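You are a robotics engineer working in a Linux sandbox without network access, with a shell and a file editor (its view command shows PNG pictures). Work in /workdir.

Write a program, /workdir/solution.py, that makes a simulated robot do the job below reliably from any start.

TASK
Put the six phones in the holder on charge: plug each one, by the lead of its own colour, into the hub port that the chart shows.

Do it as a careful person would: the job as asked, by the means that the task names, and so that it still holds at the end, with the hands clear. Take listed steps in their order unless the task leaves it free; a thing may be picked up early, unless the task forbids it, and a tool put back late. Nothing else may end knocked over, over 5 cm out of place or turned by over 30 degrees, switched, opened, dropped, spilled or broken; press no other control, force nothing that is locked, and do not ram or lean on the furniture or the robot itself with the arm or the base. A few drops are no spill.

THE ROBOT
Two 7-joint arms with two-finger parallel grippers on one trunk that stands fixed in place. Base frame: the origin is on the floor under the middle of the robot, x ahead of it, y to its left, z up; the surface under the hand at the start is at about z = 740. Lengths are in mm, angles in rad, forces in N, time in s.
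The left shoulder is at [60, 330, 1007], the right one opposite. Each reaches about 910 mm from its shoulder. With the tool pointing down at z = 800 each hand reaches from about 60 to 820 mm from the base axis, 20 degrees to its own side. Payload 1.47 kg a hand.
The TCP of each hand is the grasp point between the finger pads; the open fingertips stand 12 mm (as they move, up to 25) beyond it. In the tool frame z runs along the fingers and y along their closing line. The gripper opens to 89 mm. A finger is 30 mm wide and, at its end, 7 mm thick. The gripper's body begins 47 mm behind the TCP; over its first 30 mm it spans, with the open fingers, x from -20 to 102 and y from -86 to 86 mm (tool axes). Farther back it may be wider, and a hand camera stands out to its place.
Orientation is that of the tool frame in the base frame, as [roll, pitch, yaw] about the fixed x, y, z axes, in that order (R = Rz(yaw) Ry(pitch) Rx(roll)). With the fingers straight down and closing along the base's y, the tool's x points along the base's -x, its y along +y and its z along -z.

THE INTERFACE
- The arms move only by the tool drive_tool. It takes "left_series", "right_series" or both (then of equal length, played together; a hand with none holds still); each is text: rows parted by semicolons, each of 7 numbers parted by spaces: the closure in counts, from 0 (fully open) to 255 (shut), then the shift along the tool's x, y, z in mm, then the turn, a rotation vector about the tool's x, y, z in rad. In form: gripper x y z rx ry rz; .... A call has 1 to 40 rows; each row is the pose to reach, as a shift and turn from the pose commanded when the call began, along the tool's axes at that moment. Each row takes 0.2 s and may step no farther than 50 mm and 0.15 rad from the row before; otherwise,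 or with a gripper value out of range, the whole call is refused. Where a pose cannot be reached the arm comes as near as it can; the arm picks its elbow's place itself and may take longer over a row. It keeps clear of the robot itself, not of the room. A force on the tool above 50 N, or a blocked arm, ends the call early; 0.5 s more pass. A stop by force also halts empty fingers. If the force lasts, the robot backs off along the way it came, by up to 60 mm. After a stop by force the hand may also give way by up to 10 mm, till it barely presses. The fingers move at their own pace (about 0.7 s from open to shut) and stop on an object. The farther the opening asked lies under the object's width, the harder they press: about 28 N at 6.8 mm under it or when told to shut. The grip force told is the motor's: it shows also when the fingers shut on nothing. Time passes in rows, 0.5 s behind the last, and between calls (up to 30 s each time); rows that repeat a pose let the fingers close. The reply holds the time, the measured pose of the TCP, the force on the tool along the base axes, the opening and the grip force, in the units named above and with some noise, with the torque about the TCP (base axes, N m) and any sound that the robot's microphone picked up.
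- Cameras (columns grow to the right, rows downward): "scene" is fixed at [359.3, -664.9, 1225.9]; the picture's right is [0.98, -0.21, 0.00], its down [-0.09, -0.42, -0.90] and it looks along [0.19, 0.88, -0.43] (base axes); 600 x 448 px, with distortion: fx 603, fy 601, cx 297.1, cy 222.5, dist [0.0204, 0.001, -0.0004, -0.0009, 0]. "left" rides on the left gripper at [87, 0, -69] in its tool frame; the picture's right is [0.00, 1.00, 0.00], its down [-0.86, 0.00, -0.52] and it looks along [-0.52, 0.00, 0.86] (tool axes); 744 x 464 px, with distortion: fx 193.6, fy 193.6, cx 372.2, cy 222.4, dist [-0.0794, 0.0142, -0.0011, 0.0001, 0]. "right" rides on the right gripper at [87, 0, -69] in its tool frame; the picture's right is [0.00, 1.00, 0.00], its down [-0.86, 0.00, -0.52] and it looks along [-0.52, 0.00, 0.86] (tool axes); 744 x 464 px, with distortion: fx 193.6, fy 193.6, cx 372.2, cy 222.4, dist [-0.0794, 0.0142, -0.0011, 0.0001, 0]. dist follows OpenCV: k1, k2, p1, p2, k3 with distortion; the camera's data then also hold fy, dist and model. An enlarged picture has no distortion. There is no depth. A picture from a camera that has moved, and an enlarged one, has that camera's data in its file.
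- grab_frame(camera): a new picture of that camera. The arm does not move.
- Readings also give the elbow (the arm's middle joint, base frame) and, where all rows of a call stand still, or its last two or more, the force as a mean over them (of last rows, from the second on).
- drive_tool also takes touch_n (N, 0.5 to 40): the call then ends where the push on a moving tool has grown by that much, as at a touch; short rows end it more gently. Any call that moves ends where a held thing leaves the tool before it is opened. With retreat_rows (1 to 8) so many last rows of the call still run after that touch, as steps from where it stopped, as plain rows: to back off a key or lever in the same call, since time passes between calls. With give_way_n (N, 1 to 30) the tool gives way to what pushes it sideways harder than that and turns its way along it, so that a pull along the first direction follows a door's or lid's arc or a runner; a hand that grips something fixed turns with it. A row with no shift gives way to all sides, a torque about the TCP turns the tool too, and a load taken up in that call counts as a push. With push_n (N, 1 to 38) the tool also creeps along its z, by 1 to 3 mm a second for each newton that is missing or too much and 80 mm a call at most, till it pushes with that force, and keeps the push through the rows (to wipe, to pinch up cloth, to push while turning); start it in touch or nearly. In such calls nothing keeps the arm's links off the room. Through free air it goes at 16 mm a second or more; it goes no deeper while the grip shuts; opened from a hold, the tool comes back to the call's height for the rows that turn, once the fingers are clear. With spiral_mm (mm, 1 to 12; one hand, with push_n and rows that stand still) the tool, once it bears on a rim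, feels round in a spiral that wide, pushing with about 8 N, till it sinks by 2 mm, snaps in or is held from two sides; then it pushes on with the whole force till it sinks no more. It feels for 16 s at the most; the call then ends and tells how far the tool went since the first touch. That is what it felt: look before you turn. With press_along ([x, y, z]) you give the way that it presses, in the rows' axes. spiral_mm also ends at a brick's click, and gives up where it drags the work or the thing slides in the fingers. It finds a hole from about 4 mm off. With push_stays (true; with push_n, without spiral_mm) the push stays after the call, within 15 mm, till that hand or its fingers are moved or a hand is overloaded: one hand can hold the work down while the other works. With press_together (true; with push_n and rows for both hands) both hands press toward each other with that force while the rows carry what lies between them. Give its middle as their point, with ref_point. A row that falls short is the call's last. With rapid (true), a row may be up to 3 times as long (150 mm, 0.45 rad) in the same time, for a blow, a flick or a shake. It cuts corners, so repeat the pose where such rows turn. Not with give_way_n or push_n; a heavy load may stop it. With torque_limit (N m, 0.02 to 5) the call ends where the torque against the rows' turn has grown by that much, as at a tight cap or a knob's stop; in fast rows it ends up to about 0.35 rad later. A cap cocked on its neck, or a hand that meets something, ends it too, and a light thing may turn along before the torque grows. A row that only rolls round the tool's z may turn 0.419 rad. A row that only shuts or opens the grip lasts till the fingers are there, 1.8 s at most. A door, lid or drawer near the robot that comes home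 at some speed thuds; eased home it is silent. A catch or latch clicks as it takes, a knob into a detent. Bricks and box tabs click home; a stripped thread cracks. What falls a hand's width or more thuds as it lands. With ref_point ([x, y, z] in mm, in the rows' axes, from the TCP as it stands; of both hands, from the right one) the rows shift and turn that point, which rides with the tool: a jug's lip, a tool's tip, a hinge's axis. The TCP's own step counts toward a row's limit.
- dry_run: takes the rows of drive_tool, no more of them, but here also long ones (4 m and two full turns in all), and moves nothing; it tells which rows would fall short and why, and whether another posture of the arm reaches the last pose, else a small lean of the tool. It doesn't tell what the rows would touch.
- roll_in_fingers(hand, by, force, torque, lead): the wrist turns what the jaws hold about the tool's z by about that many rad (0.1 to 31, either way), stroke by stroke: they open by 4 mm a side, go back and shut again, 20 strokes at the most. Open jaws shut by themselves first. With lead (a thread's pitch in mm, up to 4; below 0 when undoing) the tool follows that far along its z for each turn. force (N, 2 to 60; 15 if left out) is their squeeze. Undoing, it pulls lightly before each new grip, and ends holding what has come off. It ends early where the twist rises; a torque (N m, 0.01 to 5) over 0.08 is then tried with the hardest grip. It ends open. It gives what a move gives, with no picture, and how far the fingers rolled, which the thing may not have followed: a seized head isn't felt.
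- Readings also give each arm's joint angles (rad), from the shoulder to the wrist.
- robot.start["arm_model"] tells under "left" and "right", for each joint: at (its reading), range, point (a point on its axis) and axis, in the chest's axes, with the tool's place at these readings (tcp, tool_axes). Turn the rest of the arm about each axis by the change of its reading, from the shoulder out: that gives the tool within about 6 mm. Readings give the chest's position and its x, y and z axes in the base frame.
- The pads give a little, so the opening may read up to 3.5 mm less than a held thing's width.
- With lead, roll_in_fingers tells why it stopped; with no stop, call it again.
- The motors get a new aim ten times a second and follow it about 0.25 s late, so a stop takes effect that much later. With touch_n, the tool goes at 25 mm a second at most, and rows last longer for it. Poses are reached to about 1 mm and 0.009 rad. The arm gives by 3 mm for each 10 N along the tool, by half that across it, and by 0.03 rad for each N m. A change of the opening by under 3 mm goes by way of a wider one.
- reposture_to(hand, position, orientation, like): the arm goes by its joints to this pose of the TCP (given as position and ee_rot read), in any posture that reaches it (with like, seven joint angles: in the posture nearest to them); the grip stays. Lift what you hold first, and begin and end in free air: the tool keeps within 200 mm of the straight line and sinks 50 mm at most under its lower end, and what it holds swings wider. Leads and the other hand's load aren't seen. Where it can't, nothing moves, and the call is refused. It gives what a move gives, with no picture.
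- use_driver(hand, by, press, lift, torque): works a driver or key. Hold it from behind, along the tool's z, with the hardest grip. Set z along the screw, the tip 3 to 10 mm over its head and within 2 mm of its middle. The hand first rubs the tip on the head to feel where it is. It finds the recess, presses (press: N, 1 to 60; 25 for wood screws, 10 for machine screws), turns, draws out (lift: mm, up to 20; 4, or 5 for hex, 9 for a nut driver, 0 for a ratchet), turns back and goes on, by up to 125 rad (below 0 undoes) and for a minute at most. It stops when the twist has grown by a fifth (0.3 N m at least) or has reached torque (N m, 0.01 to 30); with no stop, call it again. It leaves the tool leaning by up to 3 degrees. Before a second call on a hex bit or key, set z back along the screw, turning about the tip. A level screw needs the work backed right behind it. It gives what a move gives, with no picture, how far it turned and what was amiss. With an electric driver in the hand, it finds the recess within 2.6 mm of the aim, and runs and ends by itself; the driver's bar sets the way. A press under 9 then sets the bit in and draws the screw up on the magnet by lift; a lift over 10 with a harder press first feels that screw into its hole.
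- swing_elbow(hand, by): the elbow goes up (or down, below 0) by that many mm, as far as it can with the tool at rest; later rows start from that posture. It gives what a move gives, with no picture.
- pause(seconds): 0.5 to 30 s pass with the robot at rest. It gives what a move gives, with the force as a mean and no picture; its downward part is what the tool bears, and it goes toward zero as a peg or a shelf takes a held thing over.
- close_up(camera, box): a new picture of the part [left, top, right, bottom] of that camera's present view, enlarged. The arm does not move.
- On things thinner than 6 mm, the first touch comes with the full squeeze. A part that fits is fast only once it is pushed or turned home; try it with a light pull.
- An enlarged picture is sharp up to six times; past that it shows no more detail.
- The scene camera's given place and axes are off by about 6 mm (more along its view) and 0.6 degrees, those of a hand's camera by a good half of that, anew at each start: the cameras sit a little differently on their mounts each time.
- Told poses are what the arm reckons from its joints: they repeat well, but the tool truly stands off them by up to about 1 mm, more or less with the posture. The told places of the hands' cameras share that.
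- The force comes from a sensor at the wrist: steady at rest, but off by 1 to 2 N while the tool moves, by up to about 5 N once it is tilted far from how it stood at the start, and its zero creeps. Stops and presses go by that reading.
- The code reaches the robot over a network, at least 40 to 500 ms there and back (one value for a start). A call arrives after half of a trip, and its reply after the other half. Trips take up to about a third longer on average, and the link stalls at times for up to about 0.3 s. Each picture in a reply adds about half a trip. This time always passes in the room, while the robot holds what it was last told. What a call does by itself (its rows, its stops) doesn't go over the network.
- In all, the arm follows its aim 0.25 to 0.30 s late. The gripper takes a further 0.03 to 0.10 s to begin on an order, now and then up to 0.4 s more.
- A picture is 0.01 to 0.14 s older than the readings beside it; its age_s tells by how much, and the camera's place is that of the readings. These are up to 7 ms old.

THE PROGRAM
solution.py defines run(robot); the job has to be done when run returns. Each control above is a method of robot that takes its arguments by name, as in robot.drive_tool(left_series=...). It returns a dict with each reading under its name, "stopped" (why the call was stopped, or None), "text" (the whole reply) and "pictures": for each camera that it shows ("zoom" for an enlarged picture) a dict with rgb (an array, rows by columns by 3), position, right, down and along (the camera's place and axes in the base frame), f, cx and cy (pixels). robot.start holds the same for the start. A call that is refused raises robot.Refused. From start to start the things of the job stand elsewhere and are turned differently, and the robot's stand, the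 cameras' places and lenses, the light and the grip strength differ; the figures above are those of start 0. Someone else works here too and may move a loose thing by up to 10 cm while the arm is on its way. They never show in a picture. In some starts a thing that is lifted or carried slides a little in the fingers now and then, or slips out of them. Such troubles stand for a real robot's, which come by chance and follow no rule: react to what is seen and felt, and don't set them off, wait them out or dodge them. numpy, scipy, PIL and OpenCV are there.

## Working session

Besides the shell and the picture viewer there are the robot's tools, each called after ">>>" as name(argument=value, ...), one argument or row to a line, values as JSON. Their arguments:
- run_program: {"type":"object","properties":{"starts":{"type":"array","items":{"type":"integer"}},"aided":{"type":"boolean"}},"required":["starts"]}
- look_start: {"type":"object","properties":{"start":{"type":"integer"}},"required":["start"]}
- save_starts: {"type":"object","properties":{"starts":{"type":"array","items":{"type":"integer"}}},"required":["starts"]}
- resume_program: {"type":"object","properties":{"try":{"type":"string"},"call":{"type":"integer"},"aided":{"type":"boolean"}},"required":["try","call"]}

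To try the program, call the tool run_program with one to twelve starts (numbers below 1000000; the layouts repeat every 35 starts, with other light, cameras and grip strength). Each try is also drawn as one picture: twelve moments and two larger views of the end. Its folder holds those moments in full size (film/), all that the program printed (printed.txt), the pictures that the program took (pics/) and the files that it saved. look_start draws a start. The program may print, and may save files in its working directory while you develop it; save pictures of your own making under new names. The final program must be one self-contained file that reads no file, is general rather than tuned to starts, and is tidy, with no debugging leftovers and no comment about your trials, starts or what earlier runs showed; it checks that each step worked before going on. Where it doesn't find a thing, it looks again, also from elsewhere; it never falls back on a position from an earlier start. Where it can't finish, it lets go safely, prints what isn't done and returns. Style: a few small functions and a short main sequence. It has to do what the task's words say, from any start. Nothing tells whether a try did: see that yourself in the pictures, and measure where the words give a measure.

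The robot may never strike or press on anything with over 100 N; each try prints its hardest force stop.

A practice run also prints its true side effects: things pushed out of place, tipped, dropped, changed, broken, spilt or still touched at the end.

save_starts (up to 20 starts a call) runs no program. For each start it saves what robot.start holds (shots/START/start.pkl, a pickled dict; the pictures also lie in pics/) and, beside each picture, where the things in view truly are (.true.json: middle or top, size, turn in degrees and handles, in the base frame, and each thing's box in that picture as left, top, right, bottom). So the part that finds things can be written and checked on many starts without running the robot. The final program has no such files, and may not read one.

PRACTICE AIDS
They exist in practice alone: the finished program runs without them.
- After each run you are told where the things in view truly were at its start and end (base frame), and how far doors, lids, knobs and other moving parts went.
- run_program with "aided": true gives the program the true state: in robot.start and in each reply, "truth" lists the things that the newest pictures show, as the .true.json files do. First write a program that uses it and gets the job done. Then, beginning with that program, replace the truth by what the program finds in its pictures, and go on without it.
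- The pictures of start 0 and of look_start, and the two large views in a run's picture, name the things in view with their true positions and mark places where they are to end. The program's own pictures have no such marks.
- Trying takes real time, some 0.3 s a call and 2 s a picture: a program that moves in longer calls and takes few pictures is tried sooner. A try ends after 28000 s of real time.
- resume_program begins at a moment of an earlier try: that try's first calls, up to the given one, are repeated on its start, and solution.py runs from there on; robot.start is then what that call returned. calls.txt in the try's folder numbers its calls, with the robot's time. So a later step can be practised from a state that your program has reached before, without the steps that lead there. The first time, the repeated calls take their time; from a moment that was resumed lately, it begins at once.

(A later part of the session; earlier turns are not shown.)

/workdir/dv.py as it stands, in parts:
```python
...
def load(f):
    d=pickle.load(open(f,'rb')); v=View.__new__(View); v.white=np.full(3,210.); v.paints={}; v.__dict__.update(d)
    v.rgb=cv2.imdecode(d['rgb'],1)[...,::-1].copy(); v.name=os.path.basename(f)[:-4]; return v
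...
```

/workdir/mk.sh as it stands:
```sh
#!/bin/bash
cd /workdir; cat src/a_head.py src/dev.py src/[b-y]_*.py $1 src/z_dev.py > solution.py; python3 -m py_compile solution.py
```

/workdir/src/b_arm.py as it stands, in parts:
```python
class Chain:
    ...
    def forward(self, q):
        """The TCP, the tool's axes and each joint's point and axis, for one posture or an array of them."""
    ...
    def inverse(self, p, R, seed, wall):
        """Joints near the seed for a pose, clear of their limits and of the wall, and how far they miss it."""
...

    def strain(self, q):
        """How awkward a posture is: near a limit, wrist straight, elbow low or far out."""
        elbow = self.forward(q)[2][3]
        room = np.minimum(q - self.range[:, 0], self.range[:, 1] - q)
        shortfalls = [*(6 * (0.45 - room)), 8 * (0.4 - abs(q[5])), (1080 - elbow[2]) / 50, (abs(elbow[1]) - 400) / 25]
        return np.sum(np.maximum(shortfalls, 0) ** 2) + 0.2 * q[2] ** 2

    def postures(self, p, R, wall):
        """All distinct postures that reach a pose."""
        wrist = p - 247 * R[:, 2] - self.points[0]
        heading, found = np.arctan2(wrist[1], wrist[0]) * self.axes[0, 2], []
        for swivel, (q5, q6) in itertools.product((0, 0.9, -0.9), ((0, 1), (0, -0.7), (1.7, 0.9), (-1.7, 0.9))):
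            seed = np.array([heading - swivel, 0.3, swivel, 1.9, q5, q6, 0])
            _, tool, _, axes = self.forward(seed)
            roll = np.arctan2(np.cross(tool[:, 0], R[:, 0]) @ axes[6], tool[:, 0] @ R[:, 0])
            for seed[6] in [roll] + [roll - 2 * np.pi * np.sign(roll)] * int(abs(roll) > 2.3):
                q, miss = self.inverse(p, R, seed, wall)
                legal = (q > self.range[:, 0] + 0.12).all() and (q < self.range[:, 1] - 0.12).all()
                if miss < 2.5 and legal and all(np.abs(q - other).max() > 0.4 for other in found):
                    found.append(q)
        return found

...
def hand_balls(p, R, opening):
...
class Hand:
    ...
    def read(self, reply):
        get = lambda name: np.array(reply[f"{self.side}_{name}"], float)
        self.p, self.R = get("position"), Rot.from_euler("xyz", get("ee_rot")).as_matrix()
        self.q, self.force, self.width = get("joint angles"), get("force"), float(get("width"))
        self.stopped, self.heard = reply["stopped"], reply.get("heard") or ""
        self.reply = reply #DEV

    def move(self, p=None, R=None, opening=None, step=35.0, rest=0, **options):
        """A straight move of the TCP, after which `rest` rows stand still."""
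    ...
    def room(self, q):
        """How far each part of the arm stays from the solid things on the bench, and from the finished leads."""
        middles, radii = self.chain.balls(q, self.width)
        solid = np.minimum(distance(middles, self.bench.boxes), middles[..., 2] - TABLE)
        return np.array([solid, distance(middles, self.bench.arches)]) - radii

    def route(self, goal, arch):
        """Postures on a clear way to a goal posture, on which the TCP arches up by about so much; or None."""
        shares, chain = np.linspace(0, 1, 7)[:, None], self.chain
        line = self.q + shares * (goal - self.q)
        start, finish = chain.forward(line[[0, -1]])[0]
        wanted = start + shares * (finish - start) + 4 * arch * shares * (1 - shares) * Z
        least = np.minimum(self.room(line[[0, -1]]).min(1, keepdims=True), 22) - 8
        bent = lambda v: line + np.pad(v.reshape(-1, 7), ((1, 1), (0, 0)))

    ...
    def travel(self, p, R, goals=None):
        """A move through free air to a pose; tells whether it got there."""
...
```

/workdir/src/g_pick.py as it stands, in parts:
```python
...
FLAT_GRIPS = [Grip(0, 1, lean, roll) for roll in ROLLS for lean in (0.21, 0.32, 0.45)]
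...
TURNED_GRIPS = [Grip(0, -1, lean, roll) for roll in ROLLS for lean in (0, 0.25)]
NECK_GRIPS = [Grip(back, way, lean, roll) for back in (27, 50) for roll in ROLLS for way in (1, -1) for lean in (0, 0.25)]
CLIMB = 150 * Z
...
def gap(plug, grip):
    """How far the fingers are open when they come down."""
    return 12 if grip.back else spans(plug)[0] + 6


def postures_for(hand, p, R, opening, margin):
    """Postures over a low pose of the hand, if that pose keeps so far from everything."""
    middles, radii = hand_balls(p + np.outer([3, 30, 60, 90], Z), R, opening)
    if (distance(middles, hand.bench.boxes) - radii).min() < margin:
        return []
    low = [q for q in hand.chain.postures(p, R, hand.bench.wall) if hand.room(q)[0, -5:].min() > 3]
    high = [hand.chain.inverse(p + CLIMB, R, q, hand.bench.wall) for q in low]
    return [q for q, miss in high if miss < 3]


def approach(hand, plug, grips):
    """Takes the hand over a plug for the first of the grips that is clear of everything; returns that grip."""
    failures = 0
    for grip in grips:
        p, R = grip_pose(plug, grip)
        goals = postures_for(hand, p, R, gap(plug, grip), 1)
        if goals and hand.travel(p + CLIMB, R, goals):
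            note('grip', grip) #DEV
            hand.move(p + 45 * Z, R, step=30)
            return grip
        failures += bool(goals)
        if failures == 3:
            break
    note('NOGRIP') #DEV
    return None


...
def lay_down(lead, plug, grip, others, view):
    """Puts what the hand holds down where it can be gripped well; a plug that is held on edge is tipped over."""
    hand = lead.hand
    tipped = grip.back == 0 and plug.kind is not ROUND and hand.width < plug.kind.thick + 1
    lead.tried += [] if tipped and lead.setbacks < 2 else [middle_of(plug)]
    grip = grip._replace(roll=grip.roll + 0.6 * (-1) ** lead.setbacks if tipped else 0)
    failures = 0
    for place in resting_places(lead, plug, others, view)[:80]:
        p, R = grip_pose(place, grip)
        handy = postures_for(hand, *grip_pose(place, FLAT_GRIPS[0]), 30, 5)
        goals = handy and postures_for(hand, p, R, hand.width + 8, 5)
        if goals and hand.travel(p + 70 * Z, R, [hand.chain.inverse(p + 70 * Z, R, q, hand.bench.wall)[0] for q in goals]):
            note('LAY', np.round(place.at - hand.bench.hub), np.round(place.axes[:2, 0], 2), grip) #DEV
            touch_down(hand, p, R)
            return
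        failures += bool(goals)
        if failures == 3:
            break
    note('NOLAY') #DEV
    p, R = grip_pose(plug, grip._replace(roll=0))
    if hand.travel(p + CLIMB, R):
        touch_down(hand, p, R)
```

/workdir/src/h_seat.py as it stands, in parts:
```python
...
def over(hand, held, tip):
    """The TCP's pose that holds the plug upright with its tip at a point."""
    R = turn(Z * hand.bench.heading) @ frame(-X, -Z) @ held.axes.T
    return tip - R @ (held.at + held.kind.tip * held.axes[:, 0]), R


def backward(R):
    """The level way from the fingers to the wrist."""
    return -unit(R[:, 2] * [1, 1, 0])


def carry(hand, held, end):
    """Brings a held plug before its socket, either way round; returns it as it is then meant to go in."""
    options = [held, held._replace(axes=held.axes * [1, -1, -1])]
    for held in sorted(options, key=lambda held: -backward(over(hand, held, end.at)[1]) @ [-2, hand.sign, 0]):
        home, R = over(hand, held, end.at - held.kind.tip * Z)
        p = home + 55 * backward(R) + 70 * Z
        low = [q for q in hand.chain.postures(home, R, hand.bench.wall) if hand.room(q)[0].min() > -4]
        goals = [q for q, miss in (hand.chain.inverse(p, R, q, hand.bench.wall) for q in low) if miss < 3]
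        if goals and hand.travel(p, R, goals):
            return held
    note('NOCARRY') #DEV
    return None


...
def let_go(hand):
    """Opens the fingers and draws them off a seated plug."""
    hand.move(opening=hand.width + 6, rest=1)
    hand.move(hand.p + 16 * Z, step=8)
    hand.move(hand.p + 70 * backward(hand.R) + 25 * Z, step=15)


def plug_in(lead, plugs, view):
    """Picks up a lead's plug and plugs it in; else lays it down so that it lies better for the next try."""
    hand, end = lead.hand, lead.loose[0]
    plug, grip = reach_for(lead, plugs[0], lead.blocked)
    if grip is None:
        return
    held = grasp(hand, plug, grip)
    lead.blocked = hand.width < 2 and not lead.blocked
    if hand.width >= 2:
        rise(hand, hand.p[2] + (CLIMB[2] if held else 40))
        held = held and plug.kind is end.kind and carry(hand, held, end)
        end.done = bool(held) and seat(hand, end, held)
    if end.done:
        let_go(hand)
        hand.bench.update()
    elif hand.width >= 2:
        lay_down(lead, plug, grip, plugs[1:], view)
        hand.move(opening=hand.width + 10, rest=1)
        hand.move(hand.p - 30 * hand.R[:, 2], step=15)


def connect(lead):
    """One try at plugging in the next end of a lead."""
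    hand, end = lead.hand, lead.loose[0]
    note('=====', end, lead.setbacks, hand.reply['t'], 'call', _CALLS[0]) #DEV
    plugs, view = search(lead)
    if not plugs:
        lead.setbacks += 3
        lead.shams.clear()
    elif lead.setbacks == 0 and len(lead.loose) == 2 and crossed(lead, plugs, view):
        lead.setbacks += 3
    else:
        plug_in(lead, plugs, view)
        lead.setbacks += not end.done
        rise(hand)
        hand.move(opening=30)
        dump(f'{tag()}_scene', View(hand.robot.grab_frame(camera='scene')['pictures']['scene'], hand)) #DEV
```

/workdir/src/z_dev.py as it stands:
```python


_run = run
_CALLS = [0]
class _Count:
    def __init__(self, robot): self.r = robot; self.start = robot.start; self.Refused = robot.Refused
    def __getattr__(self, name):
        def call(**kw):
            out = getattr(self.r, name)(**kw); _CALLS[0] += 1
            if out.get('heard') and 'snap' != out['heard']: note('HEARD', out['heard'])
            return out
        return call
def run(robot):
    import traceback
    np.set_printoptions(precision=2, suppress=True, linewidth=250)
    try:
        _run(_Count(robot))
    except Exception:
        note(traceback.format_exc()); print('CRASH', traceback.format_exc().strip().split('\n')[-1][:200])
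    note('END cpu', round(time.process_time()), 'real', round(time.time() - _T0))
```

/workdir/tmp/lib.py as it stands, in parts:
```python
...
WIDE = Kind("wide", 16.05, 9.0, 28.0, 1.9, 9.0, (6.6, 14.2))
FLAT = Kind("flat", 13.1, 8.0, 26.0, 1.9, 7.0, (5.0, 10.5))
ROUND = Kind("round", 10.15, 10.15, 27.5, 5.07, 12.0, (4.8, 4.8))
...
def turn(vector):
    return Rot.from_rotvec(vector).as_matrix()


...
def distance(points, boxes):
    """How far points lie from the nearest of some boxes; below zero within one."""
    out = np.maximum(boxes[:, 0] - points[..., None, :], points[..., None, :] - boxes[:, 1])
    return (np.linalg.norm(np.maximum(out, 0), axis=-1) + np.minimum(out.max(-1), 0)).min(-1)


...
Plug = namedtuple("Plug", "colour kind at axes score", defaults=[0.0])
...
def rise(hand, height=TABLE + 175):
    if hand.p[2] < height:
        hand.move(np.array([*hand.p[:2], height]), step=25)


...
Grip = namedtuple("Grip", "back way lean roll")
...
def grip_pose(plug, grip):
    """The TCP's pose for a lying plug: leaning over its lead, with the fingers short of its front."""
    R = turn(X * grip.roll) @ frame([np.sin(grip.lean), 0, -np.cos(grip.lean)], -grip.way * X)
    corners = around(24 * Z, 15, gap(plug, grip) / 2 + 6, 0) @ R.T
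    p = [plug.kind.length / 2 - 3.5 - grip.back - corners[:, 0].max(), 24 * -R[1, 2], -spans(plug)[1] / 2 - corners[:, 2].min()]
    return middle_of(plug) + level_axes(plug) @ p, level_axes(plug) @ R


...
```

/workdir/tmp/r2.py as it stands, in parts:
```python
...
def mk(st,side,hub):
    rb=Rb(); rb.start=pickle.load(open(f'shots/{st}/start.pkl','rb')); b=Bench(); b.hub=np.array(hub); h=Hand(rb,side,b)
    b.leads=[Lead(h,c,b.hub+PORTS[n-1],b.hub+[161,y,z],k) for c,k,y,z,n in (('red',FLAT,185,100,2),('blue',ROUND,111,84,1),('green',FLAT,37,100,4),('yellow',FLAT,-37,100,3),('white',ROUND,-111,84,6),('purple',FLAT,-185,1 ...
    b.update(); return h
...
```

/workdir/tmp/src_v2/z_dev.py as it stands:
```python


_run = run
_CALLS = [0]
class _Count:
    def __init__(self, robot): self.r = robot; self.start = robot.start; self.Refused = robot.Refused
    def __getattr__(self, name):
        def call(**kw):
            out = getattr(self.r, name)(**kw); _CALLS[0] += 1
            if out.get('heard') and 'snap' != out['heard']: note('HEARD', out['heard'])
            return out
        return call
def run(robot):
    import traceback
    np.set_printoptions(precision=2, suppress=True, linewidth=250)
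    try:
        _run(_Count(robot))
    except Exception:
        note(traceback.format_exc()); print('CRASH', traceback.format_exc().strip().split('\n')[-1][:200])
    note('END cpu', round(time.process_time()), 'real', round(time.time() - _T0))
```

```bash
cd /workdir && export PYTHONPATH=$PYTHONPATH:/workdir:/workdir/tmp; python3 - <<'E'
p='src/h_seat.py'; s=open(p).read()
s=s.replace("p = home + 55 * backward(R) + 70 * Z","p = home + 15 * backward(R) + (58 + held.kind.tip) * Z")
s=s.replace("hand.move(hand.p + 70 * backward(hand.R) + 25 * Z, step=15)","hand.move(hand.p + 45 * backward(hand.R) + 30 * Z, step=15)")
s=s.replace("""        hand.move(hand.p - 30 * hand.R[:, 2], step=15)
""","""        hand.move(hand.p - 30 * hand.R[:, 2], step=15)
""")
s=s.replace("""        lead.setbacks += not end.done
        rise(hand)
""","""        if not end.done:
            lead.setbacks += 1
            rise(hand)
""")
open(p,'w').write(s)
E
timeout 500 python3 tmp/r4.py | sed 's/| .f [^|]*//g; s/| .r [^|]*//g'; python3 - <<'E'
from r2 import *
def held_of(kind,g):
    pl=Plug('x',kind,np.array([600,0,744.5]),np.eye(3)); p,R=grip_pose(pl,g); return pl._replace(at=R.T@(pl.at-p),axes=R.T)
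rng=np.random.default_rng(0)
for hub in ([395,80,775],[495,130,775]):
  h=mk(8,'left',hub); h.width=16; ch=h.chain
  for up in (-9,58):
    p,R=over(h,held_of(WIDE,Grip(0,1,.21,0)),h.bench.hub+[0,85,up]); S=[]
    for k in range(60):
        seed=rng.uniform([-2.7,-1.7,-2.7,2,-2.7,-1.3,-2.7],[2.7,1.7,2.7,2.7,2.7,2,2.7]); q,m=ch.inverse(p,R,seed,h.bench.wall)
        if m<2.5 and (q>ch.range[:,0]+.12).all() and (q<ch.range[:,1]-.12).all() and h.room(q)[0].min()>-4: S.append(q)
    S.sort(key=ch.strain); print(hub,up,len(S),'mine',[(round(ch.strain(q),1),round(q[3],2)) for q in ch.postures(p,R,h.bench.wall)])
    for q in S[:6:2]: P_=ch.forward(q)[2]; print('   ',q,'elbow',P_[3].round(),'wrist',P_[5].round(),round(ch.strain(q),1))
E
```

```text
[545, 130, 775] yw x-1:0.0/1.85 | ww x-1:0.1/2.23 | pw x-1:0.1/2.08 | gw x-1:0.8/2.68 | bw x-1:2.9/2.80 | rw x-1:1.8/2.76 
[495, 130, 775] yw x-1:0.0/1.94 | ww x-1:0.1/2.31 | pw x-1:0.1/2.18 | gw x-1:1.7/2.75 | bw x-1:5.4/2.96 | rw x-1:4.0/2.90 
[495, 80, 775] yw x-1:0.0/2.11 | ww x-1:0.4/2.45 | pw x-1:0.1/2.36 | gw x-1:0.9/2.61 | bw x-1:3.4/2.87 | rw x-1:1.9/2.79 
[395, 80, 775] yw x-1:0.1/2.23 | ww x-1:0.8/2.58 | pw x-1:0.4/2.48 | gw x-1:1.6/2.78 | bw - | rw x-1:6.0/2.98 
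[395, 80, 775] -9 8 mine [(np.float64(1.6), np.float64(2.77)), (np.float64(3.7), np.float64(2.84)), (np.float64(18.7), np.float64(2.58))]
    [ 2.57  1.13 -1.14  2.81 -1.89  0.39 -2.65] elbow [-145.  141. 1111.] wrist [146. 129. 915.] 1.5
    [ 2.43  0.87 -1.09  2.84 -1.89  0.66 -2.77] elbow [ -91.  138. 1178.] wrist [146. 138. 919.] 2.9
    [ 2.42  0.86 -1.08  2.84 -1.89  0.67 -2.78] elbow [ -88.  138. 1180.] wrist [146. 138. 919.] 2.9
[395, 80, 775] 58 21 mine [(np.float64(3.9), np.float64(2.91)), (np.float64(14.8), np.float64(2.72)), (np.float64(5.0), np.float64(2.95))]
    [ 1.52  0.76 -0.25  2.91  1.17 -1.36  0.55] elbow [  85.   92. 1184.] wrist [118. 205. 853.] 3.7
    [ 1.49  0.76 -0.24  2.91  1.17 -1.38  0.55] elbow [  90.   93. 1185.] wrist [118. 204. 853.] 3.9
    [ 1.47  0.75 -0.22  2.91  1.16 -1.39  0.54] elbow [  95.   95. 1186.] wrist [118. 204. 853.] 4.0
[495, 130, 775] -9 14 mine [(np.float64(4.8), np.float64(2.85)), (np.float64(1.3), np.float64(2.71))]
    [ 2.03  1.11 -1.08  2.69 -2.43  0.7  -2.31] elbow [ -19.   64. 1114.] wrist [242. 159. 900.] 0.4
    [-1.06 -1.22  2.06  2.67 -2.45  0.62 -2.2 ] elbow [ -38.   60. 1084.] wrist [241. 153. 893.] 0.9
    [ 1.63  0.61 -0.88  2.76 -2.44  1.07 -2.76] elbow [  90.  133. 1228.] wrist [246. 187. 919.] 1.7
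[495, 130, 775] 58 20 mine [(np.float64(2.9), np.float64(2.84)), (np.float64(4.5), np.float64(2.91))]
    [ 2.25  1.27 -1.32  2.72 -2.74  0.46 -2.  ] elbow [ -79.   78. 1081.] wrist [238. 146. 947.] 1.3
    [ 2.17  0.78 -1.43  2.79 -2.55  0.7  -2.61] elbow [ -16.  126. 1210.] wrist [245. 176. 981.] 1.4
    [-0.99 -0.65  1.69  2.81 -2.54  0.77 -2.74] elbow [   4.  149. 1237.] wrist [246. 185. 985.] 2.4
```

```bash
cd /workdir && export PYTHONPATH=$PYTHONPATH:/workdir:/workdir/tmp; python3 - <<'E'
p='src/b_arm.py'; s=open(p).read()
s=s.replace("""        for swivel, (q5, q6) in itertools.product((0, 0.9, -0.9), ((0, 1), (0, -0.7), (1.7, 0.9), (-1.7, 0.9))):
            seed = np.array([heading - swivel, 0.3, swivel, 1.9, q5, q6, 0])
""","""        wrists = (0, 1), (0, -0.7), (1.7, 0.9), (-1.7, 0.9)
        arms = [(swivel, 0.3, *wrist) for swivel in (0, 0.9, -0.9) for wrist in wrists] + [(-1.1, 1, -2.3, 0.6), (1.1, 1, 2.3, 0.6)]
        for swivel, q2, q5, q6 in arms:
            seed = np.array([heading - swivel, q2, swivel, 1.9, q5, q6, 0])
""")
open(p,'w').write(s)
p='src/h_seat.py'; s=open(p).read()
s=s.replace("""        low = [q for q in hand.chain.postures(home, R, hand.bench.wall) if hand.room(q)[0].min() > -4]
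        goals = [q for q, miss in (hand.chain.inverse(p, R, q, hand.bench.wall) for q in low) if miss < 3]
""","""        goals = [q for q in hand.chain.postures(p, R, hand.bench.wall) if hand.reaches(home, R, q, -4)]
""")
open(p,'w').write(s)
p='src/b_arm.py'; s=open(p).read()
s=s.replace('''    def route(self, goal, arch):''','''    def reaches(self, p, R, q, margin, parts=slice(None)):
        """Whether the arm gets from a posture to a pose nearby, and keeps so far from solid things there."""
        q, miss = self.chain.inverse(p, R, q, self.bench.wall)
        return miss < 3 and self.chain.legal(q) and self.room(q)[0, parts].min() > margin

    def route(self, goal, arch):''')
s=s.replace("""                legal = (q > self.range[:, 0] + 0.12).all() and (q < self.range[:, 1] - 0.12).all()
                if miss < 2.5 and legal and""","""                if miss < 2.5 and self.legal(q) and""")
s=s.replace('''    def strain(self, q):''','''    def legal(self, q):
        return (q > self.range[:, 0] + 0.12).all() and (q < self.range[:, 1] - 0.12).all()

    def strain(self, q):''')
open(p,'w').write(s)
p='src/g_pick.py'; s=open(p).read()
a=s.index('def postures_for'); b=s.index('def approach')
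s=s[:a]+'''def postures_for(hand, p, R, opening, margin, climb=CLIMB):
    """Postures from which the hand can come down to a low pose, if that keeps so far from everything."""
    middles, radii = hand_balls(p + np.outer([3, 30, 60, 90], Z), R, opening)
    if (distance(middles, hand.bench.boxes) - radii).min() < margin:
        return []
    return [q for q in hand.chain.postures(p + climb, R, hand.bench.wall) if hand.reaches(p, R, q, 3, np.s_[-5:])]


'''+s[b:]
s=s.replace("""        goals = handy and postures_for(hand, p, R, hand.width + 8, 5)
        if goals and hand.travel(p + 70 * Z, R, [hand.chain.inverse(p + 70 * Z, R, q, hand.bench.wall)[0] for q in goals]):
""","""        goals = handy and postures_for(hand, p, R, hand.width + 8, 5, 70 * Z)
        if goals and hand.travel(p + 70 * Z, R, goals):
""")
open(p,'w').write(s)
E
timeout 500 python3 tmp/r4.py | sed 's/| .f [^|]*//g; s/| .r [^|]*//g'; cat > tmp/r6.py <<'E'
"""first grip and its strain for the true plugs of the saved starts"""
from r2 import *
import json,collections
HUB={14:(395,80),26:(495,130),27:(545,80),0:(545,130),30:(545,130),**{s:(495,80) for s in (2,9,12,13,15,17,24,25,29)}}
def one(s):
    T={}
    for f in glob.glob(f'shots/{s}/pics/*.true.json'):
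        d=json.load(open(f)); d=d if isinstance(d,list) else d.get('things',d)
        for t in d:
            if t['name'].endswith('plug'): T[t['name']]=t
    out=[]
    for n,t in T.items():
        c,k,_=n.split(); kind=WIDE if k=='wide' else ROUND if c in('white','blue') else FLAT
        h=mk(s,'left' if c in('red','blue','green') else 'right',[*HUB.get(s,(545,30)),775]); h.width=30
        ax=turn(Z*np.radians(t['yaw']+90)); pl=Plug(c,kind,np.array([*t['centre'][:2],744.5])+13*ax[:,0],ax)
        for i,g in enumerate(FLAT_GRIPS+TURNED_GRIPS+NECK_GRIPS):
            goals=postures_for(h,*grip_pose(pl,g),gap(pl,g),1)
            if goals: break
        st=min(h.chain.strain(q) for q in goals) if goals else 99
        if i or st>3: out.append(f"{c[0]}{k[0]}({pl.at[0]-h.bench.hub[0]:.0f},{pl.at[1]-h.bench.hub[1]:.0f},{t['yaw']+90:.0f}) g{i} s{st:.0f}")
    return s,len(T),out
if __name__=='__main__':
    from multiprocessing import Pool
    for r in Pool(2).map(one,range(35)):
        if r[2]: print(*r[:2],' | '.join(r[2]))
E
OMP_NUM_THREADS=1 timeout 560 python3 tmp/r6.py
```

```text
[545, 130, 775] yw x-1:0.0/1.85 | ww x-1:0.1/2.23 | pw x-1:0.1/2.09 | gw x-1:1.2/2.48 | bw x-1:0.7/2.70 | rw x-1:1.0/2.64 
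[495, 130, 775] yw x-1:0.0/1.94 | ww x-1:0.1/2.31 | pw x-1:0.1/2.18 | gw x-1:1.2/2.59 | bw x-1:1.3/2.79 | rw x-1:1.0/2.75 
[495, 80, 775] yw x-1:0.0/2.12 | ww x-1:0.2/2.46 | pw x-1:0.1/2.36 | gw x-1:0.8/2.62 | bw x-1:0.9/2.72 | rw x-1:1.2/2.64 
[395, 80, 775] yw x-1:0.1/2.23 | ww x-1:0.9/2.58 | pw x-1:0.5/2.47 | gw x-1:2.0/2.76 | bw x-1:10.8/2.75 | rw x-1:6.8/2.95 
0 10 rs(198,262,4) g34 s0
5 10 rs(182,261,-12) g1 s0
6 10 yw(55,-121,21) g9 s0
8 10 rs(173,288,35) g12 s0
11 10 rs(157,258,0) g2 s0
13 10 rs(180,263,10) g34 s1
14 10 rs(163,262,6) g6 s0
16 10 rs(174,281,25) g12 s4
20 10 bs(143,254,28) g25 s0
22 10 rs(159,290,25) g2 s0
24 10 rs(158,283,22) g2 s0
28 10 rs(211,277,0) g6 s1
29 10 rs(179,265,3) g2 s0
33 10 rs(228,270,13) g6 s3
```

```bash
cd /workdir && ./mk.sh
```

```text
(no output)
```

>>> run_program(
  starts=[0,2,5,7,8,9,12,14],
  aided=true,
)

```text
start 0: the program ran to its end; ended at 1054 s after 699 calls; force stops 0; side effects: none; picture: runs/016_start0/film.png
truly, at the start (base frame, mm): red charging lead middle [612.0, 402.0, 743.0]; red wide plug middle [728.0, 427.0, 744.0], turned -86.0 degrees; red small plug middle [730.0, 391.0, 744.0], turned -86.0 degrees; blue charging lead middle [477.0, 390.0, 742.0]; blue wide plug middle [598.0, 386.0, 744.0], turned -101.0 degrees; blue small plug middle [594.0, 350.0, 745.0], turned -101.0 degrees; green charging lead middle [501.0, 265.0, 742.0]; green wide plug middle [615.0, 301.0, 744.0], turned -81.0 degrees; green small plug middle [621.0, 266.0, 744.0], turned -81.0 degrees; yellow charging lead middle [564.0, -6.0, 742.0]; yellow wide plug middle [643.0, 87.0, 744.0], turned -68.0 degrees; yellow small plug middle [656.0, 54.0, 744.0], turned -68.0 degrees; white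 charging lead middle [507.0, -99.0, 742.0]; white wide plug middle [627.0, -98.0, 744.0], turned -98.0 degrees; white small plug middle [625.0, -134.0, 745.0], turned -98.0 degrees; purple charging lead middle [579.0, -159.0, 742.0]
truly, at the end (base frame, mm): red charging lead middle [558.0, 294.0, 794.0]; red wide plug middle [542.0, 182.0, 789.0], turned 90.0 degrees; red small plug middle [627.0, 291.0, 746.0], turned 156.0 degrees; blue charging lead middle [612.0, 309.0, 801.0]; blue wide plug middle [473.0, 408.0, 748.0], turned 24.0 degrees; blue small plug middle [705.0, 241.0, 869.0], turned 6.0 degrees; green charging lead middle [434.0, 273.0, 742.0]; green wide plug middle [542.0, 270.0, 754.0], turned -130.0 degrees; green small plug middle [552.0, 268.0, 744.0], turned -83.0 degrees; yellow charging lead middle [589.0, 108.0, 785.0]; yellow wide plug middle [544.0, 147.0, 788.0], turned 91.0 degrees; yellow small plug middle [684.0, 138.0, 792.0], turned -147.0 degrees; white charging lead middle [605.0, 30.0, 827.0]; white wide plug middle [543.0, 45.0, 788.0], turned 89.0 degrees; white small plug middle [703.0, 19.0, 870.0], turned 83.0 degrees; purple charging lead middle [554.0, 107.0, 790.0]
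Not done: the purple lead's plug for the phone
Not done: the green lead's plug for the hub
Not done: the green lead's plug for the phone
Not done: the red lead's plug for the phone

start 2: the program ran to its end; ended at 883 s after 580 calls; force stops 1, the hardest at 50 N; side effects: none; picture: runs/016_start2/film.png
truly, at the start (base frame, mm): red charging lead middle [448.0, 375.0, 742.0]; red wide plug middle [562.0, 415.0, 744.0], turned -79.0 degrees; red small plug middle [568.0, 379.0, 744.0], turned -79.0 degrees; blue charging lead middle [401.0, 295.0, 742.0]; blue wide plug middle [517.0, 327.0, 744.0], turned -83.0 degrees; blue small plug middle [524.0, 292.0, 745.0], turned -83.0 degrees; green charging lead middle [460.0, 222.0, 742.0]; green wide plug middle [576.0, 223.0, 744.0], turned -88.0 degrees; green small plug middle [577.0, 187.0, 744.0], turned -88.0 degrees; yellow charging lead middle [486.0, -12.0, 757.0]; yellow wide plug middle [589.0, -33.0, 744.0], turned -95.0 degrees; yellow small plug middle [586.0, -69.0, 744.0], turned -95.0 degrees; white charging lead middle [414.0, -114.0, 743.0]; white wide plug middle [532.0, -140.0, 744.0], turned -111.0 degrees; white small plug middle [521.0, -173.0, 746.0], turned -112.0 degrees; purple charging lead middle [565.0, -181.0, 742.0]
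truly, at the end (base frame, mm): red charging lead middle [474.0, 234.0, 779.0]; red wide plug middle [493.0, 131.0, 788.0], turned 93.0 degrees; red small plug middle [572.0, 357.0, 746.0], turned -35.0 degrees; blue charging lead middle [569.0, 197.0, 844.0]; blue wide plug middle [494.0, 162.0, 790.0], turned 90.0 degrees; blue small plug middle [655.0, 192.0, 869.0], turned 22.0 degrees; green charging lead middle [476.0, 155.0, 768.0]; green wide plug middle [494.0, 63.0, 788.0], turned 90.0 degrees; green small plug middle [568.0, 212.0, 746.0], turned 2.0 degrees; yellow charging lead middle [552.0, 78.0, 779.0]; yellow wide plug middle [494.0, 96.0, 789.0], turned 90.0 degrees; yellow small plug middle [642.0, 75.0, 792.0], turned 55.0 degrees; white charging lead middle [552.0, -19.0, 785.0]; white wide plug middle [494.0, -5.0, 788.0], turned 88.0 degrees; white small plug middle [691.0, -19.0, 760.0], turned 159.0 degrees; purple charging lead middle [565.0, -180.0, 742.0]
Not done: the white lead's plug for the phone
Not done: the purple lead's plug for the hub
Not done: the purple lead's plug for the phone
Not done: the red lead's plug for the phone

start 5: the program ran to its end; ended at 1387 s after 974 calls; force stops 0; side effects: none; picture: runs/016_start5/film.png
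truly, at the start (base frame, mm): red charging lead middle [602.0, 336.0, 742.0]; red wide plug middle [722.0, 329.0, 744.0], turned -102.0 degrees; red small plug middle [714.0, 294.0, 744.0], turned -102.0 degrees; blue charging lead middle [513.0, 290.0, 742.0]; blue wide plug middle [633.0, 289.0, 744.0], turned -99.0 degrees; blue small plug middle [631.0, 253.0, 745.0], turned -99.0 degrees; green charging lead middle [444.0, 207.0, 742.0]; green wide plug middle [564.0, 217.0, 744.0], turned -94.0 degrees; green small plug middle [561.0, 181.0, 744.0], turned -94.0 degrees; yellow charging lead middle [517.0, -113.0, 742.0]; yellow wide plug middle [638.0, -108.0, 744.0], turned -102.0 degrees; yellow small plug middle [630.0, -143.0, 744.0], turned -102.0 degrees; white charging lead middle [470.0, -251.0, 742.0]; white wide plug middle [575.0, -193.0, 744.0], turned -70.0 degrees; white small plug middle [591.0, -225.0, 745.0], turned -70.0 degrees; purple charging lead middle [600.0, -211.0, 744.0]
truly, at the end (base frame, mm): red charging lead middle [600.0, 363.0, 742.0]; red wide plug middle [701.0, 302.0, 744.0], turned -166.0 degrees; red small plug middle [685.0, 310.0, 752.0], turned -98.0 degrees; blue charging lead middle [520.0, 234.0, 746.0]; blue wide plug middle [568.0, 193.0, 746.0], turned 160.0 degrees; blue small plug middle [649.0, 251.0, 745.0], turned -78.0 degrees; green charging lead middle [517.0, 150.0, 763.0]; green wide plug middle [535.0, 235.0, 745.0], turned -66.0 degrees; green small plug middle [535.0, 274.0, 746.0], turned 1.0 degrees; yellow charging lead middle [558.0, -25.0, 779.0]; yellow wide plug middle [543.0, 45.0, 789.0], turned 89.0 degrees; yellow small plug middle [658.0, -92.0, 744.0], turned 163.0 degrees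; white charging lead middle [664.0, -53.0, 874.0]; white wide plug middle [544.0, -55.0, 788.0], turned 90.0 degrees; white small plug middle [705.0, -81.0, 869.0], turned -11.0 degrees; purple charging lead middle [654.0, -60.0, 869.0]
Not done: the green lead's plug for the hub
Not done: the green lead's plug for the phone
Not done: the blue lead's plug for the hub
Not done: the blue lead's plug for the phone
Not done: the red lead's plug for the hub
Not done: the red lead's plug for the phone

start 7: the program ran to its end; ended at 812 s after 561 calls; force stops 0; side effects: none; picture: runs/016_start7/film.png
truly, at the start (base frame, mm): red charging lead middle [534.0, 409.0, 741.0]; red wide plug middle [644.0, 363.0, 744.0], turned -122.0 degrees; red small plug middle [625.0, 332.0, 744.0], turned -122.0 degrees; blue charging lead middle [493.0, 296.0, 742.0]; blue wide plug middle [612.0, 276.0, 744.0], turned -108.0 degrees; blue small plug middle [604.0, 241.0, 745.0], turned -108.0 degrees; green charging lead middle [516.0, 172.0, 742.0]; green wide plug middle [614.0, 152.0, 744.0], turned -78.0 degrees; green small plug middle [621.0, 117.0, 744.0], turned -78.0 degrees; yellow charging lead middle [578.0, -79.0, 743.0]; yellow wide plug middle [637.0, 23.0, 744.0], turned -72.0 degrees; yellow small plug middle [648.0, -11.0, 744.0], turned -72.0 degrees; white charging lead middle [416.0, -196.0, 742.0]; white wide plug middle [533.0, -169.0, 744.0], turned -86.0 degrees; white small plug middle [540.0, -204.0, 745.0], turned -86.0 degrees; purple charging lead middle [522.0, -290.0, 742.0]
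truly, at the end (base frame, mm): red charging lead middle [516.0, 181.0, 779.0]; red wide plug middle [544.0, 81.0, 788.0], turned 92.0 degrees; red small plug middle [622.0, 295.0, 746.0], turned 150.0 degrees; blue charging lead middle [636.0, 140.0, 829.0]; blue wide plug middle [544.0, 115.0, 788.0], turned 90.0 degrees; blue small plug middle [705.0, 142.0, 869.0], turned -15.0 degrees; green charging lead middle [598.0, 44.0, 815.0]; green wide plug middle [543.0, 13.0, 788.0], turned 90.0 degrees; green small plug middle [719.0, 66.0, 851.0], turned 10.0 degrees; yellow charging lead middle [647.0, 49.0, 835.0]; yellow wide plug middle [544.0, 47.0, 788.0], turned 89.0 degrees; yellow small plug middle [705.0, -7.0, 888.0], turned 92.0 degrees; white charging lead middle [650.0, -85.0, 832.0]; white wide plug middle [544.0, -55.0, 788.0], turned 89.0 degrees; white small plug middle [705.0, -80.0, 869.0], turned 76.0 degrees; purple charging lead middle [629.0, -23.0, 811.0]
Not done: the purple lead's plug for the phone
Not done: the green lead's plug for the phone
Not done: the red lead's plug for the phone

start 8: the program ran to its end; ended at 739 s after 519 calls; force stops 0; side effects: none; picture: runs/016_start8/film.png
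truly, at the start (base frame, mm): red charging lead middle [595.0, 265.0, 746.0]; red wide plug middle [686.0, 341.0, 744.0], turned -55.0 degrees; red small plug middle [707.0, 311.0, 744.0], turned -55.0 degrees; blue charging lead middle [499.0, 292.0, 742.0]; blue wide plug middle [616.0, 267.0, 744.0], turned -111.0 degrees; blue small plug middle [607.0, 233.0, 745.0], turned -111.0 degrees; green charging lead middle [556.0, 183.0, 742.0]; green wide plug middle [624.0, 126.0, 744.0], turned -87.0 degrees; green small plug middle [625.0, 90.0, 744.0], turned -87.0 degrees; yellow charging lead middle [541.0, -55.0, 756.0]; yellow wide plug middle [646.0, -21.0, 744.0], turned -83.0 degrees; yellow small plug middle [650.0, -57.0, 744.0], turned -83.0 degrees; white charging lead middle [520.0, -119.0, 742.0]; white wide plug middle [638.0, -141.0, 744.0], turned -109.0 degrees; white small plug middle [629.0, -177.0, 745.0], turned -109.0 degrees; purple charging lead middle [524.0, -286.0, 742.0]
truly, at the end (base frame, mm): red charging lead middle [657.0, 118.0, 853.0]; red wide plug middle [543.0, 81.0, 788.0], turned 90.0 degrees; red small plug middle [704.0, 215.0, 888.0], turned 90.0 degrees; blue charging lead middle [630.0, 154.0, 838.0]; blue wide plug middle [544.0, 115.0, 788.0], turned 90.0 degrees; blue small plug middle [705.0, 142.0, 869.0], turned -13.0 degrees; green charging lead middle [572.0, -41.0, 806.0]; green wide plug middle [543.0, 13.0, 789.0], turned 90.0 degrees; green small plug middle [615.0, 67.0, 756.0], turned 37.0 degrees; yellow charging lead middle [608.0, 26.0, 841.0]; yellow wide plug middle [543.0, 46.0, 790.0], turned 90.0 degrees; yellow small plug middle [705.0, -8.0, 890.0], turned 90.0 degrees; white charging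 lead middle [614.0, -75.0, 824.0]; white wide plug middle [544.0, -55.0, 788.0], turned 92.0 degrees; white small plug middle [705.0, -80.0, 869.0], turned 83.0 degrees; purple charging lead middle [646.0, -91.0, 843.0]
Not done: the green lead's plug for the phone

start 9: the program ran to its end; ended at 750 s after 499 calls; force stops 0; side effects: none; picture: runs/016_start9/film.png
truly, at the start (base frame, mm): red charging lead middle [435.0, 443.0, 741.0]; red wide plug middle [550.0, 410.0, 745.0], turned -115.0 degrees; red small plug middle [535.0, 377.0, 744.0], turned -115.0 degrees; blue charging lead middle [433.0, 316.0, 742.0]; blue wide plug middle [553.0, 320.0, 744.0], turned -97.0 degrees; blue small plug middle [552.0, 284.0, 745.0], turned -97.0 degrees; green charging lead middle [424.0, 250.0, 742.0]; green wide plug middle [544.0, 246.0, 744.0], turned -101.0 degrees; green small plug middle [537.0, 211.0, 744.0], turned -101.0 degrees; yellow charging lead middle [330.0, -69.0, 740.0]; yellow wide plug middle [449.0, -58.0, 744.0], turned -93.0 degrees; yellow small plug middle [447.0, -94.0, 744.0], turned -93.0 degrees; white charging lead middle [460.0, -118.0, 742.0]; white wide plug middle [575.0, -76.0, 744.0], turned -94.0 degrees; white small plug middle [576.0, -112.0, 745.0], turned -94.0 degrees; purple charging lead middle [499.0, -211.0, 742.0]
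truly, at the end (base frame, mm): red charging lead middle [456.0, 230.0, 783.0]; red wide plug middle [494.0, 131.0, 788.0], turned 91.0 degrees; red small plug middle [512.0, 334.0, 746.0], turned 138.0 degrees; blue charging lead middle [585.0, 197.0, 835.0]; blue wide plug middle [493.0, 165.0, 788.0], turned 91.0 degrees; blue small plug middle [655.0, 191.0, 869.0], turned -9.0 degrees; green charging lead middle [516.0, 99.0, 779.0]; green wide plug middle [494.0, 63.0, 788.0], turned 89.0 degrees; green small plug middle [617.0, 139.0, 744.0], turned -173.0 degrees; yellow charging lead middle [461.0, 114.0, 779.0]; yellow wide plug middle [493.0, 97.0, 788.0], turned 92.0 degrees; yellow small plug middle [450.0, -43.0, 746.0], turned 130.0 degrees; white charging lead middle [568.0, -31.0, 820.0]; white wide plug middle [494.0, -5.0, 788.0], turned 90.0 degrees; white small plug middle [655.0, -31.0, 869.0], turned 102.0 degrees; purple charging lead middle [589.0, -8.0, 868.0]
Not done: the yellow lead's plug for the phone
Not done: the red lead's plug for the phone

start 12: the program ran to its end; ended at 1030 s after 691 calls; force stops 2, the hardest at 64 N; side effects: ch green tipped; picture: runs/016_start12/film.png
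truly, at the start (base frame, mm): red charging lead middle [429.0, 383.0, 742.0]; red wide plug middle [546.0, 411.0, 744.0], turned -85.0 degrees; red small plug middle [548.0, 375.0, 744.0], turned -85.0 degrees; blue charging lead middle [387.0, 282.0, 742.0]; blue wide plug middle [503.0, 314.0, 744.0], turned -83.0 degrees; blue small plug middle [510.0, 279.0, 745.0], turned -83.0 degrees; green charging lead middle [460.0, 259.0, 745.0]; green wide plug middle [580.0, 255.0, 744.0], turned -105.0 degrees; green small plug middle [570.0, 220.0, 744.0], turned -105.0 degrees; yellow charging lead middle [520.0, 55.0, 773.0]; yellow wide plug middle [604.0, -6.0, 744.0], turned -121.0 degrees; yellow small plug middle [585.0, -37.0, 744.0], turned -121.0 degrees; white charging lead middle [460.0, -115.0, 742.0]; white wide plug middle [578.0, -136.0, 744.0], turned -109.0 degrees; white small plug middle [570.0, -171.0, 745.0], turned -109.0 degrees; purple charging lead middle [337.0, -252.0, 741.0]
truly, at the end (base frame, mm): red charging lead middle [455.0, 235.0, 782.0]; red wide plug middle [494.0, 131.0, 788.0], turned 90.0 degrees; red small plug middle [514.0, 352.0, 747.0], turned 38.0 degrees; blue charging lead middle [539.0, 154.0, 862.0]; blue wide plug middle [493.0, 163.0, 790.0], turned 91.0 degrees; blue small plug middle [652.0, 191.0, 869.0], turned -36.0 degrees; green charging lead middle [453.0, 152.0, 777.0]; green wide plug middle [494.0, 63.0, 788.0], turned 90.0 degrees; green small plug middle [551.0, 245.0, 749.0], turned -169.0 degrees; yellow charging lead middle [565.0, 133.0, 862.0]; yellow wide plug middle [494.0, 97.0, 788.0], turned 88.0 degrees; yellow small plug middle [651.0, 43.0, 888.0], turned -90.0 degrees; white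 charging lead middle [563.0, -24.0, 824.0]; white wide plug middle [494.0, -5.0, 788.0], turned 90.0 degrees; white small plug middle [655.0, -31.0, 869.0], turned 88.0 degrees; purple charging lead middle [483.0, -19.0, 787.0]
Not done: the green lead's plug for the phone
Not done: the red lead's plug for the phone

start 14: the program ran to its end; ended at 975 s after 687 calls; force stops 0; side effects: none; picture: runs/016_start14/film.png
truly, at the start (base frame, mm): red charging lead middle [419.0, 342.0, 742.0]; red wide plug middle [527.0, 376.0, 744.0], turned -84.0 degrees; red small plug middle [545.0, 341.0, 744.0], turned -84.0 degrees; blue charging lead middle [309.0, 379.0, 743.0]; blue wide plug middle [429.0, 382.0, 744.0], turned -97.0 degrees; blue small plug middle [427.0, 342.0, 745.0], turned -100.0 degrees; green charging lead middle [404.0, 230.0, 743.0]; green wide plug middle [474.0, 182.0, 744.0], turned -78.0 degrees; green small plug middle [481.0, 147.0, 744.0], turned -78.0 degrees; yellow charging lead middle [415.0, -53.0, 743.0]; yellow wide plug middle [477.0, 49.0, 744.0], turned -71.0 degrees; yellow small plug middle [488.0, 15.0, 744.0], turned -71.0 degrees; white charging lead middle [287.0, -187.0, 742.0]; white wide plug middle [396.0, -136.0, 744.0], turned -73.0 degrees; white small plug middle [410.0, -169.0, 745.0], turned -73.0 degrees; purple charging lead middle [439.0, -191.0, 742.0]
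truly, at the end (base frame, mm): red charging lead middle [373.0, 232.0, 778.0]; red wide plug middle [393.0, 131.0, 788.0], turned 90.0 degrees; red small plug middle [495.0, 325.0, 746.0], turned 127.0 degrees; blue charging lead middle [506.0, 195.0, 821.0]; blue wide plug middle [395.0, 166.0, 788.0], turned 90.0 degrees; blue small plug middle [555.0, 192.0, 869.0], turned 173.0 degrees; green charging lead middle [369.0, 139.0, 783.0]; green wide plug middle [393.0, 63.0, 788.0], turned 90.0 degrees; green small plug middle [470.0, 261.0, 748.0], turned 104.0 degrees; yellow charging lead middle [468.0, 60.0, 848.0]; yellow wide plug middle [394.0, 96.0, 789.0], turned 91.0 degrees; yellow small plug middle [555.0, 44.0, 890.0], turned 92.0 degrees; white charging lead middle [440.0, 4.0, 848.0]; white wide plug middle [394.0, -5.0, 788.0], turned 89.0 degrees; white small plug middle [552.0, -31.0, 869.0], turned 81.0 degrees; purple charging lead middle [439.0, -191.0, 742.0]
Not done: the purple lead's plug for the hub
Not done: the purple lead's plug for the phone
Not done: the green lead's plug for the phone
Not done: the red lead's plug for the phone
```

```bash
cd /workdir; python3 sm.py 016 7 8 9 14 | cut -c1-230
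```

```text
## 7: snaps 9 refusals 1 END cpu 86 real 1925
    white-phone@126 srch1 yaw=-40 dip=-2 roll=-1 s=0.78 t=2.6 w=10.0 seat=['11.3 snap'] 
    purple-phone@183 srch1 yaw=75 dip=2 roll=-85 s=0.11 t= w= seat=[] lean=0.6
    purple-phone@195 srch5 yaw=-148 dip=-0 roll=-0 s=0.04 t= w= seat=[] 
    purple-phone@213 srch5 yaw=8 dip=-0 roll=0 s=-0.02 t= w= seat=[] 
    green-phone@262 srch1 yaw=2 dip=-1 roll=4 s=0.35 t=-3.9 w=13.5 seat=['8.9 '] AGAIN
    green-phone@301 srch5 yaw=88 dip=1 roll=88 s=0.23 t= w= seat=[] way=-1
    green-phone@320 srch5  t= w= seat=[] 
    red-phone@417 srch1 yaw=51 dip=2 roll=88 s=0.30 t=-0.6,-3.0 w=8.0 seat=[] LAY NOCARRY lean=0.6x2
    red-phone@440 srch1 yaw=46 dip=2 roll=88 s=0.30 t= w= seat=[] lean=0.6
    red-phone@450 srch5  t= w= seat=[] 
    green-phone@463 srch5  t= w= seat=[] 
    red-phone@475 srch1 yaw=46 dip=2 roll=88 s=0.30 t= w= seat=[] lean=0.6
    purple-phone@489 srch5  t= w= seat=[] NOGRIP
    purple-phone@501 srch5  t= w= seat=[] NOGRIP
    purple-phone@513 srch5  t= w= seat=[] NOGRIP
    purple-phone@525 srch5  t= w= seat=[] NOGRIP
    red-phone@538 srch5  t= w= seat=[] 
## 8: snaps 11 refusals 0 END cpu 73 real 1921
    white-phone@119 srch1 yaw=-40 dip=-4 roll=-0 s=0.68 t=2.7 w=10.1 seat=['15.6 snap'] 
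    purple-phone@175 srch1 yaw=-69 dip=1 roll=89 s=0.27 t= w= seat=[] lean=0.6
    purple-phone@185 srch5 yaw=90 dip=-1 roll=3 s=0.04 t= w= seat=[] 
    purple-phone@201 srch5  t= w= seat=[] 
    green-phone@239 srch4 yaw=109 dip=2 roll=83 s=0.14 t= w= seat=[] way=-1
    green-phone@262 srch5 yaw=-106 dip=-0 roll=0 s=-0.02 t= w= seat=[] 
    green-phone@281 srch5  t= w= seat=[] 
    blue-hub@294 srch1  t= w= seat=[]  postponed
    red-phone@324 srch1 yaw=59 dip=-0 roll=85 s=0.66 t=0.5,0.4 w=8.0 seat=[] LAY way=-1x2
    red-phone@347 srch1 yaw=79 dip=1 roll=89 s=0.25 t= w= seat=[] lean=0.6
    red-phone@358 srch5  t= w= seat=[] 
    green-phone@371 srch1 yaw=-70 dip=0 roll=5 s=0.03 t= w= seat=[] 
    green-phone@496 srch5  t= w= seat=[] 
## 9: snaps 10 refusals 4 END cpu 63 real 2001
    yellow-hub@35 srch1  t= w= seat=[]  postponed
    white-phone@63 srch1 yaw=-48 dip=1 roll=-0 s=0.67 t=2.4,3.4 w=10.1 seat=[] LAY way=-1x2
    green-phone@198 srch1 yaw=16 dip=1 roll=-4 s=0.65 t=-0.9 w=13.3 seat=['7.2 snap'] REFUSED HEARD
    red-phone@313 srch1 yaw=55 dip=1 roll=89 s=0.31 t=0.1,-2.8 w=8.0 seat=[] NOROUTE LAY HIDDENx3 lean=0.6x2
    red-phone@359 srch1 yaw=133 dip=0 roll=90 s=0.29 t= w= seat=[] 
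    red-phone@368 srch5 yaw=-58 dip=0 roll=-4 s=0.03 t= w= seat=[] lean=0.6
    red-phone@388 srch5  t= w= seat=[] 
    yellow-phone@430 srch4  t= w= seat=[] NOGRIP
    yellow-phone@442 srch4  t= w= seat=[] NOGRIP
    yellow-phone@452 srch4  t= w= seat=[] NOGRIP
    yellow-phone@462 srch4  t= w= seat=[] NOGRIP
    red-phone@473 srch1 yaw=133 dip=-2 roll=1 s=0.28 t= w= seat=[] 
## 14: snaps 7 refusals 32 END cpu 95 real 2376
    yellow-hub@40 srch1 yaw=19 dip=0 roll=-0 s=0.71 t=0.5 w=16.0 seat=['8.6 snap'] HIDDENx2
    white-hub@105 srch1  t= w= seat=[]  postponed
    purple-hub@110 srch1  t= w= seat=[] NOGRIP
    purple-hub@114 srch1  t= w= seat=[] NOGRIP
    purple-hub@118 srch1  t= w= seat=[] NOGRIP
    green-hub@123 srch1 yaw=13 dip=1 roll=-0 s=0.68 t=-0.0 w=16.0 seat=['10.9 snap'] HIDDENx2
    green-phone@162 srch1 yaw=26 dip=-10 roll=80 s=0.22 t= w= seat=[] 
    green-phone@176 srch5 yaw=-179 dip=-0 roll=-0 s=-0.01 t= w= seat=[] REFUSEDx4
    green-phone@213 srch5  t= w= seat=[] REFUSEDx4
    blue-hub@238 srch1 yaw=-6 dip=1 roll=-0 s=0.74 t=3.2,4.9 w=16.0 seat=[] NOROUTE NOTRAVEL LAY NOCARRY
    blue-hub@257 srch1 yaw=-6 dip=1 roll=-0 s=0.68 t=0.3,1.9 w=16.0 seat=[] NOROUTE NOTRAVEL LAY NOCARRY
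    blue-phone@314 srch1 yaw=127 dip=7 roll=-1 s=0.31 t=4.1 w=10.0 seat=['14.7 '] AGAIN
    red-hub@350 srch1 yaw=-4 dip=1 roll=-0 s=0.78 t=3.4,14.0 w=16.0 seat=[] REFUSEDx4 NOROUTE NOTRAVEL LAY NOCARRY
    red-hub@383 srch1 yaw=-12 dip=1 roll=0 s=0.66 t=6.9 w=0.0 seat=[] 
    red-hub@400 srch1 yaw=-12 dip=1 roll=0 s=0.69 t=0.3,1.6 w=6.5 seat=[] LAY Grip(back=27x2
    green-phone@425 srch1 yaw=25 dip=-7 roll=83 s=0.38 t=-1.3,-4.0 w=8.0 seat=[] LAY NOCARRY
    red-phone@485 srch1 yaw=-146 dip=-0 roll=5 s=0.06 t= w= seat=[] REFUSEDx4
    red-phone@505 srch5  t= w= seat=[] REFUSEDx4 NOROUTE
    purple-hub@593 srch1  t= w= seat=[] NOGRIP
    purple-hub@600 srch1  t= w= seat=[] NOGRIP
    purple-hub@604 srch1  t= w= seat=[] NOGRIP
    purple-hub@608 srch1  t= w= seat=[] NOGRIP
    green-phone@613 srch1 yaw=6 dip=-3 roll=1 s=0.30 t=0.9,-2.7 w=8.5 seat=[] REFUSEDx12 NOROUTEx3 NOTRAVELx2 LAY NOCARRY
```

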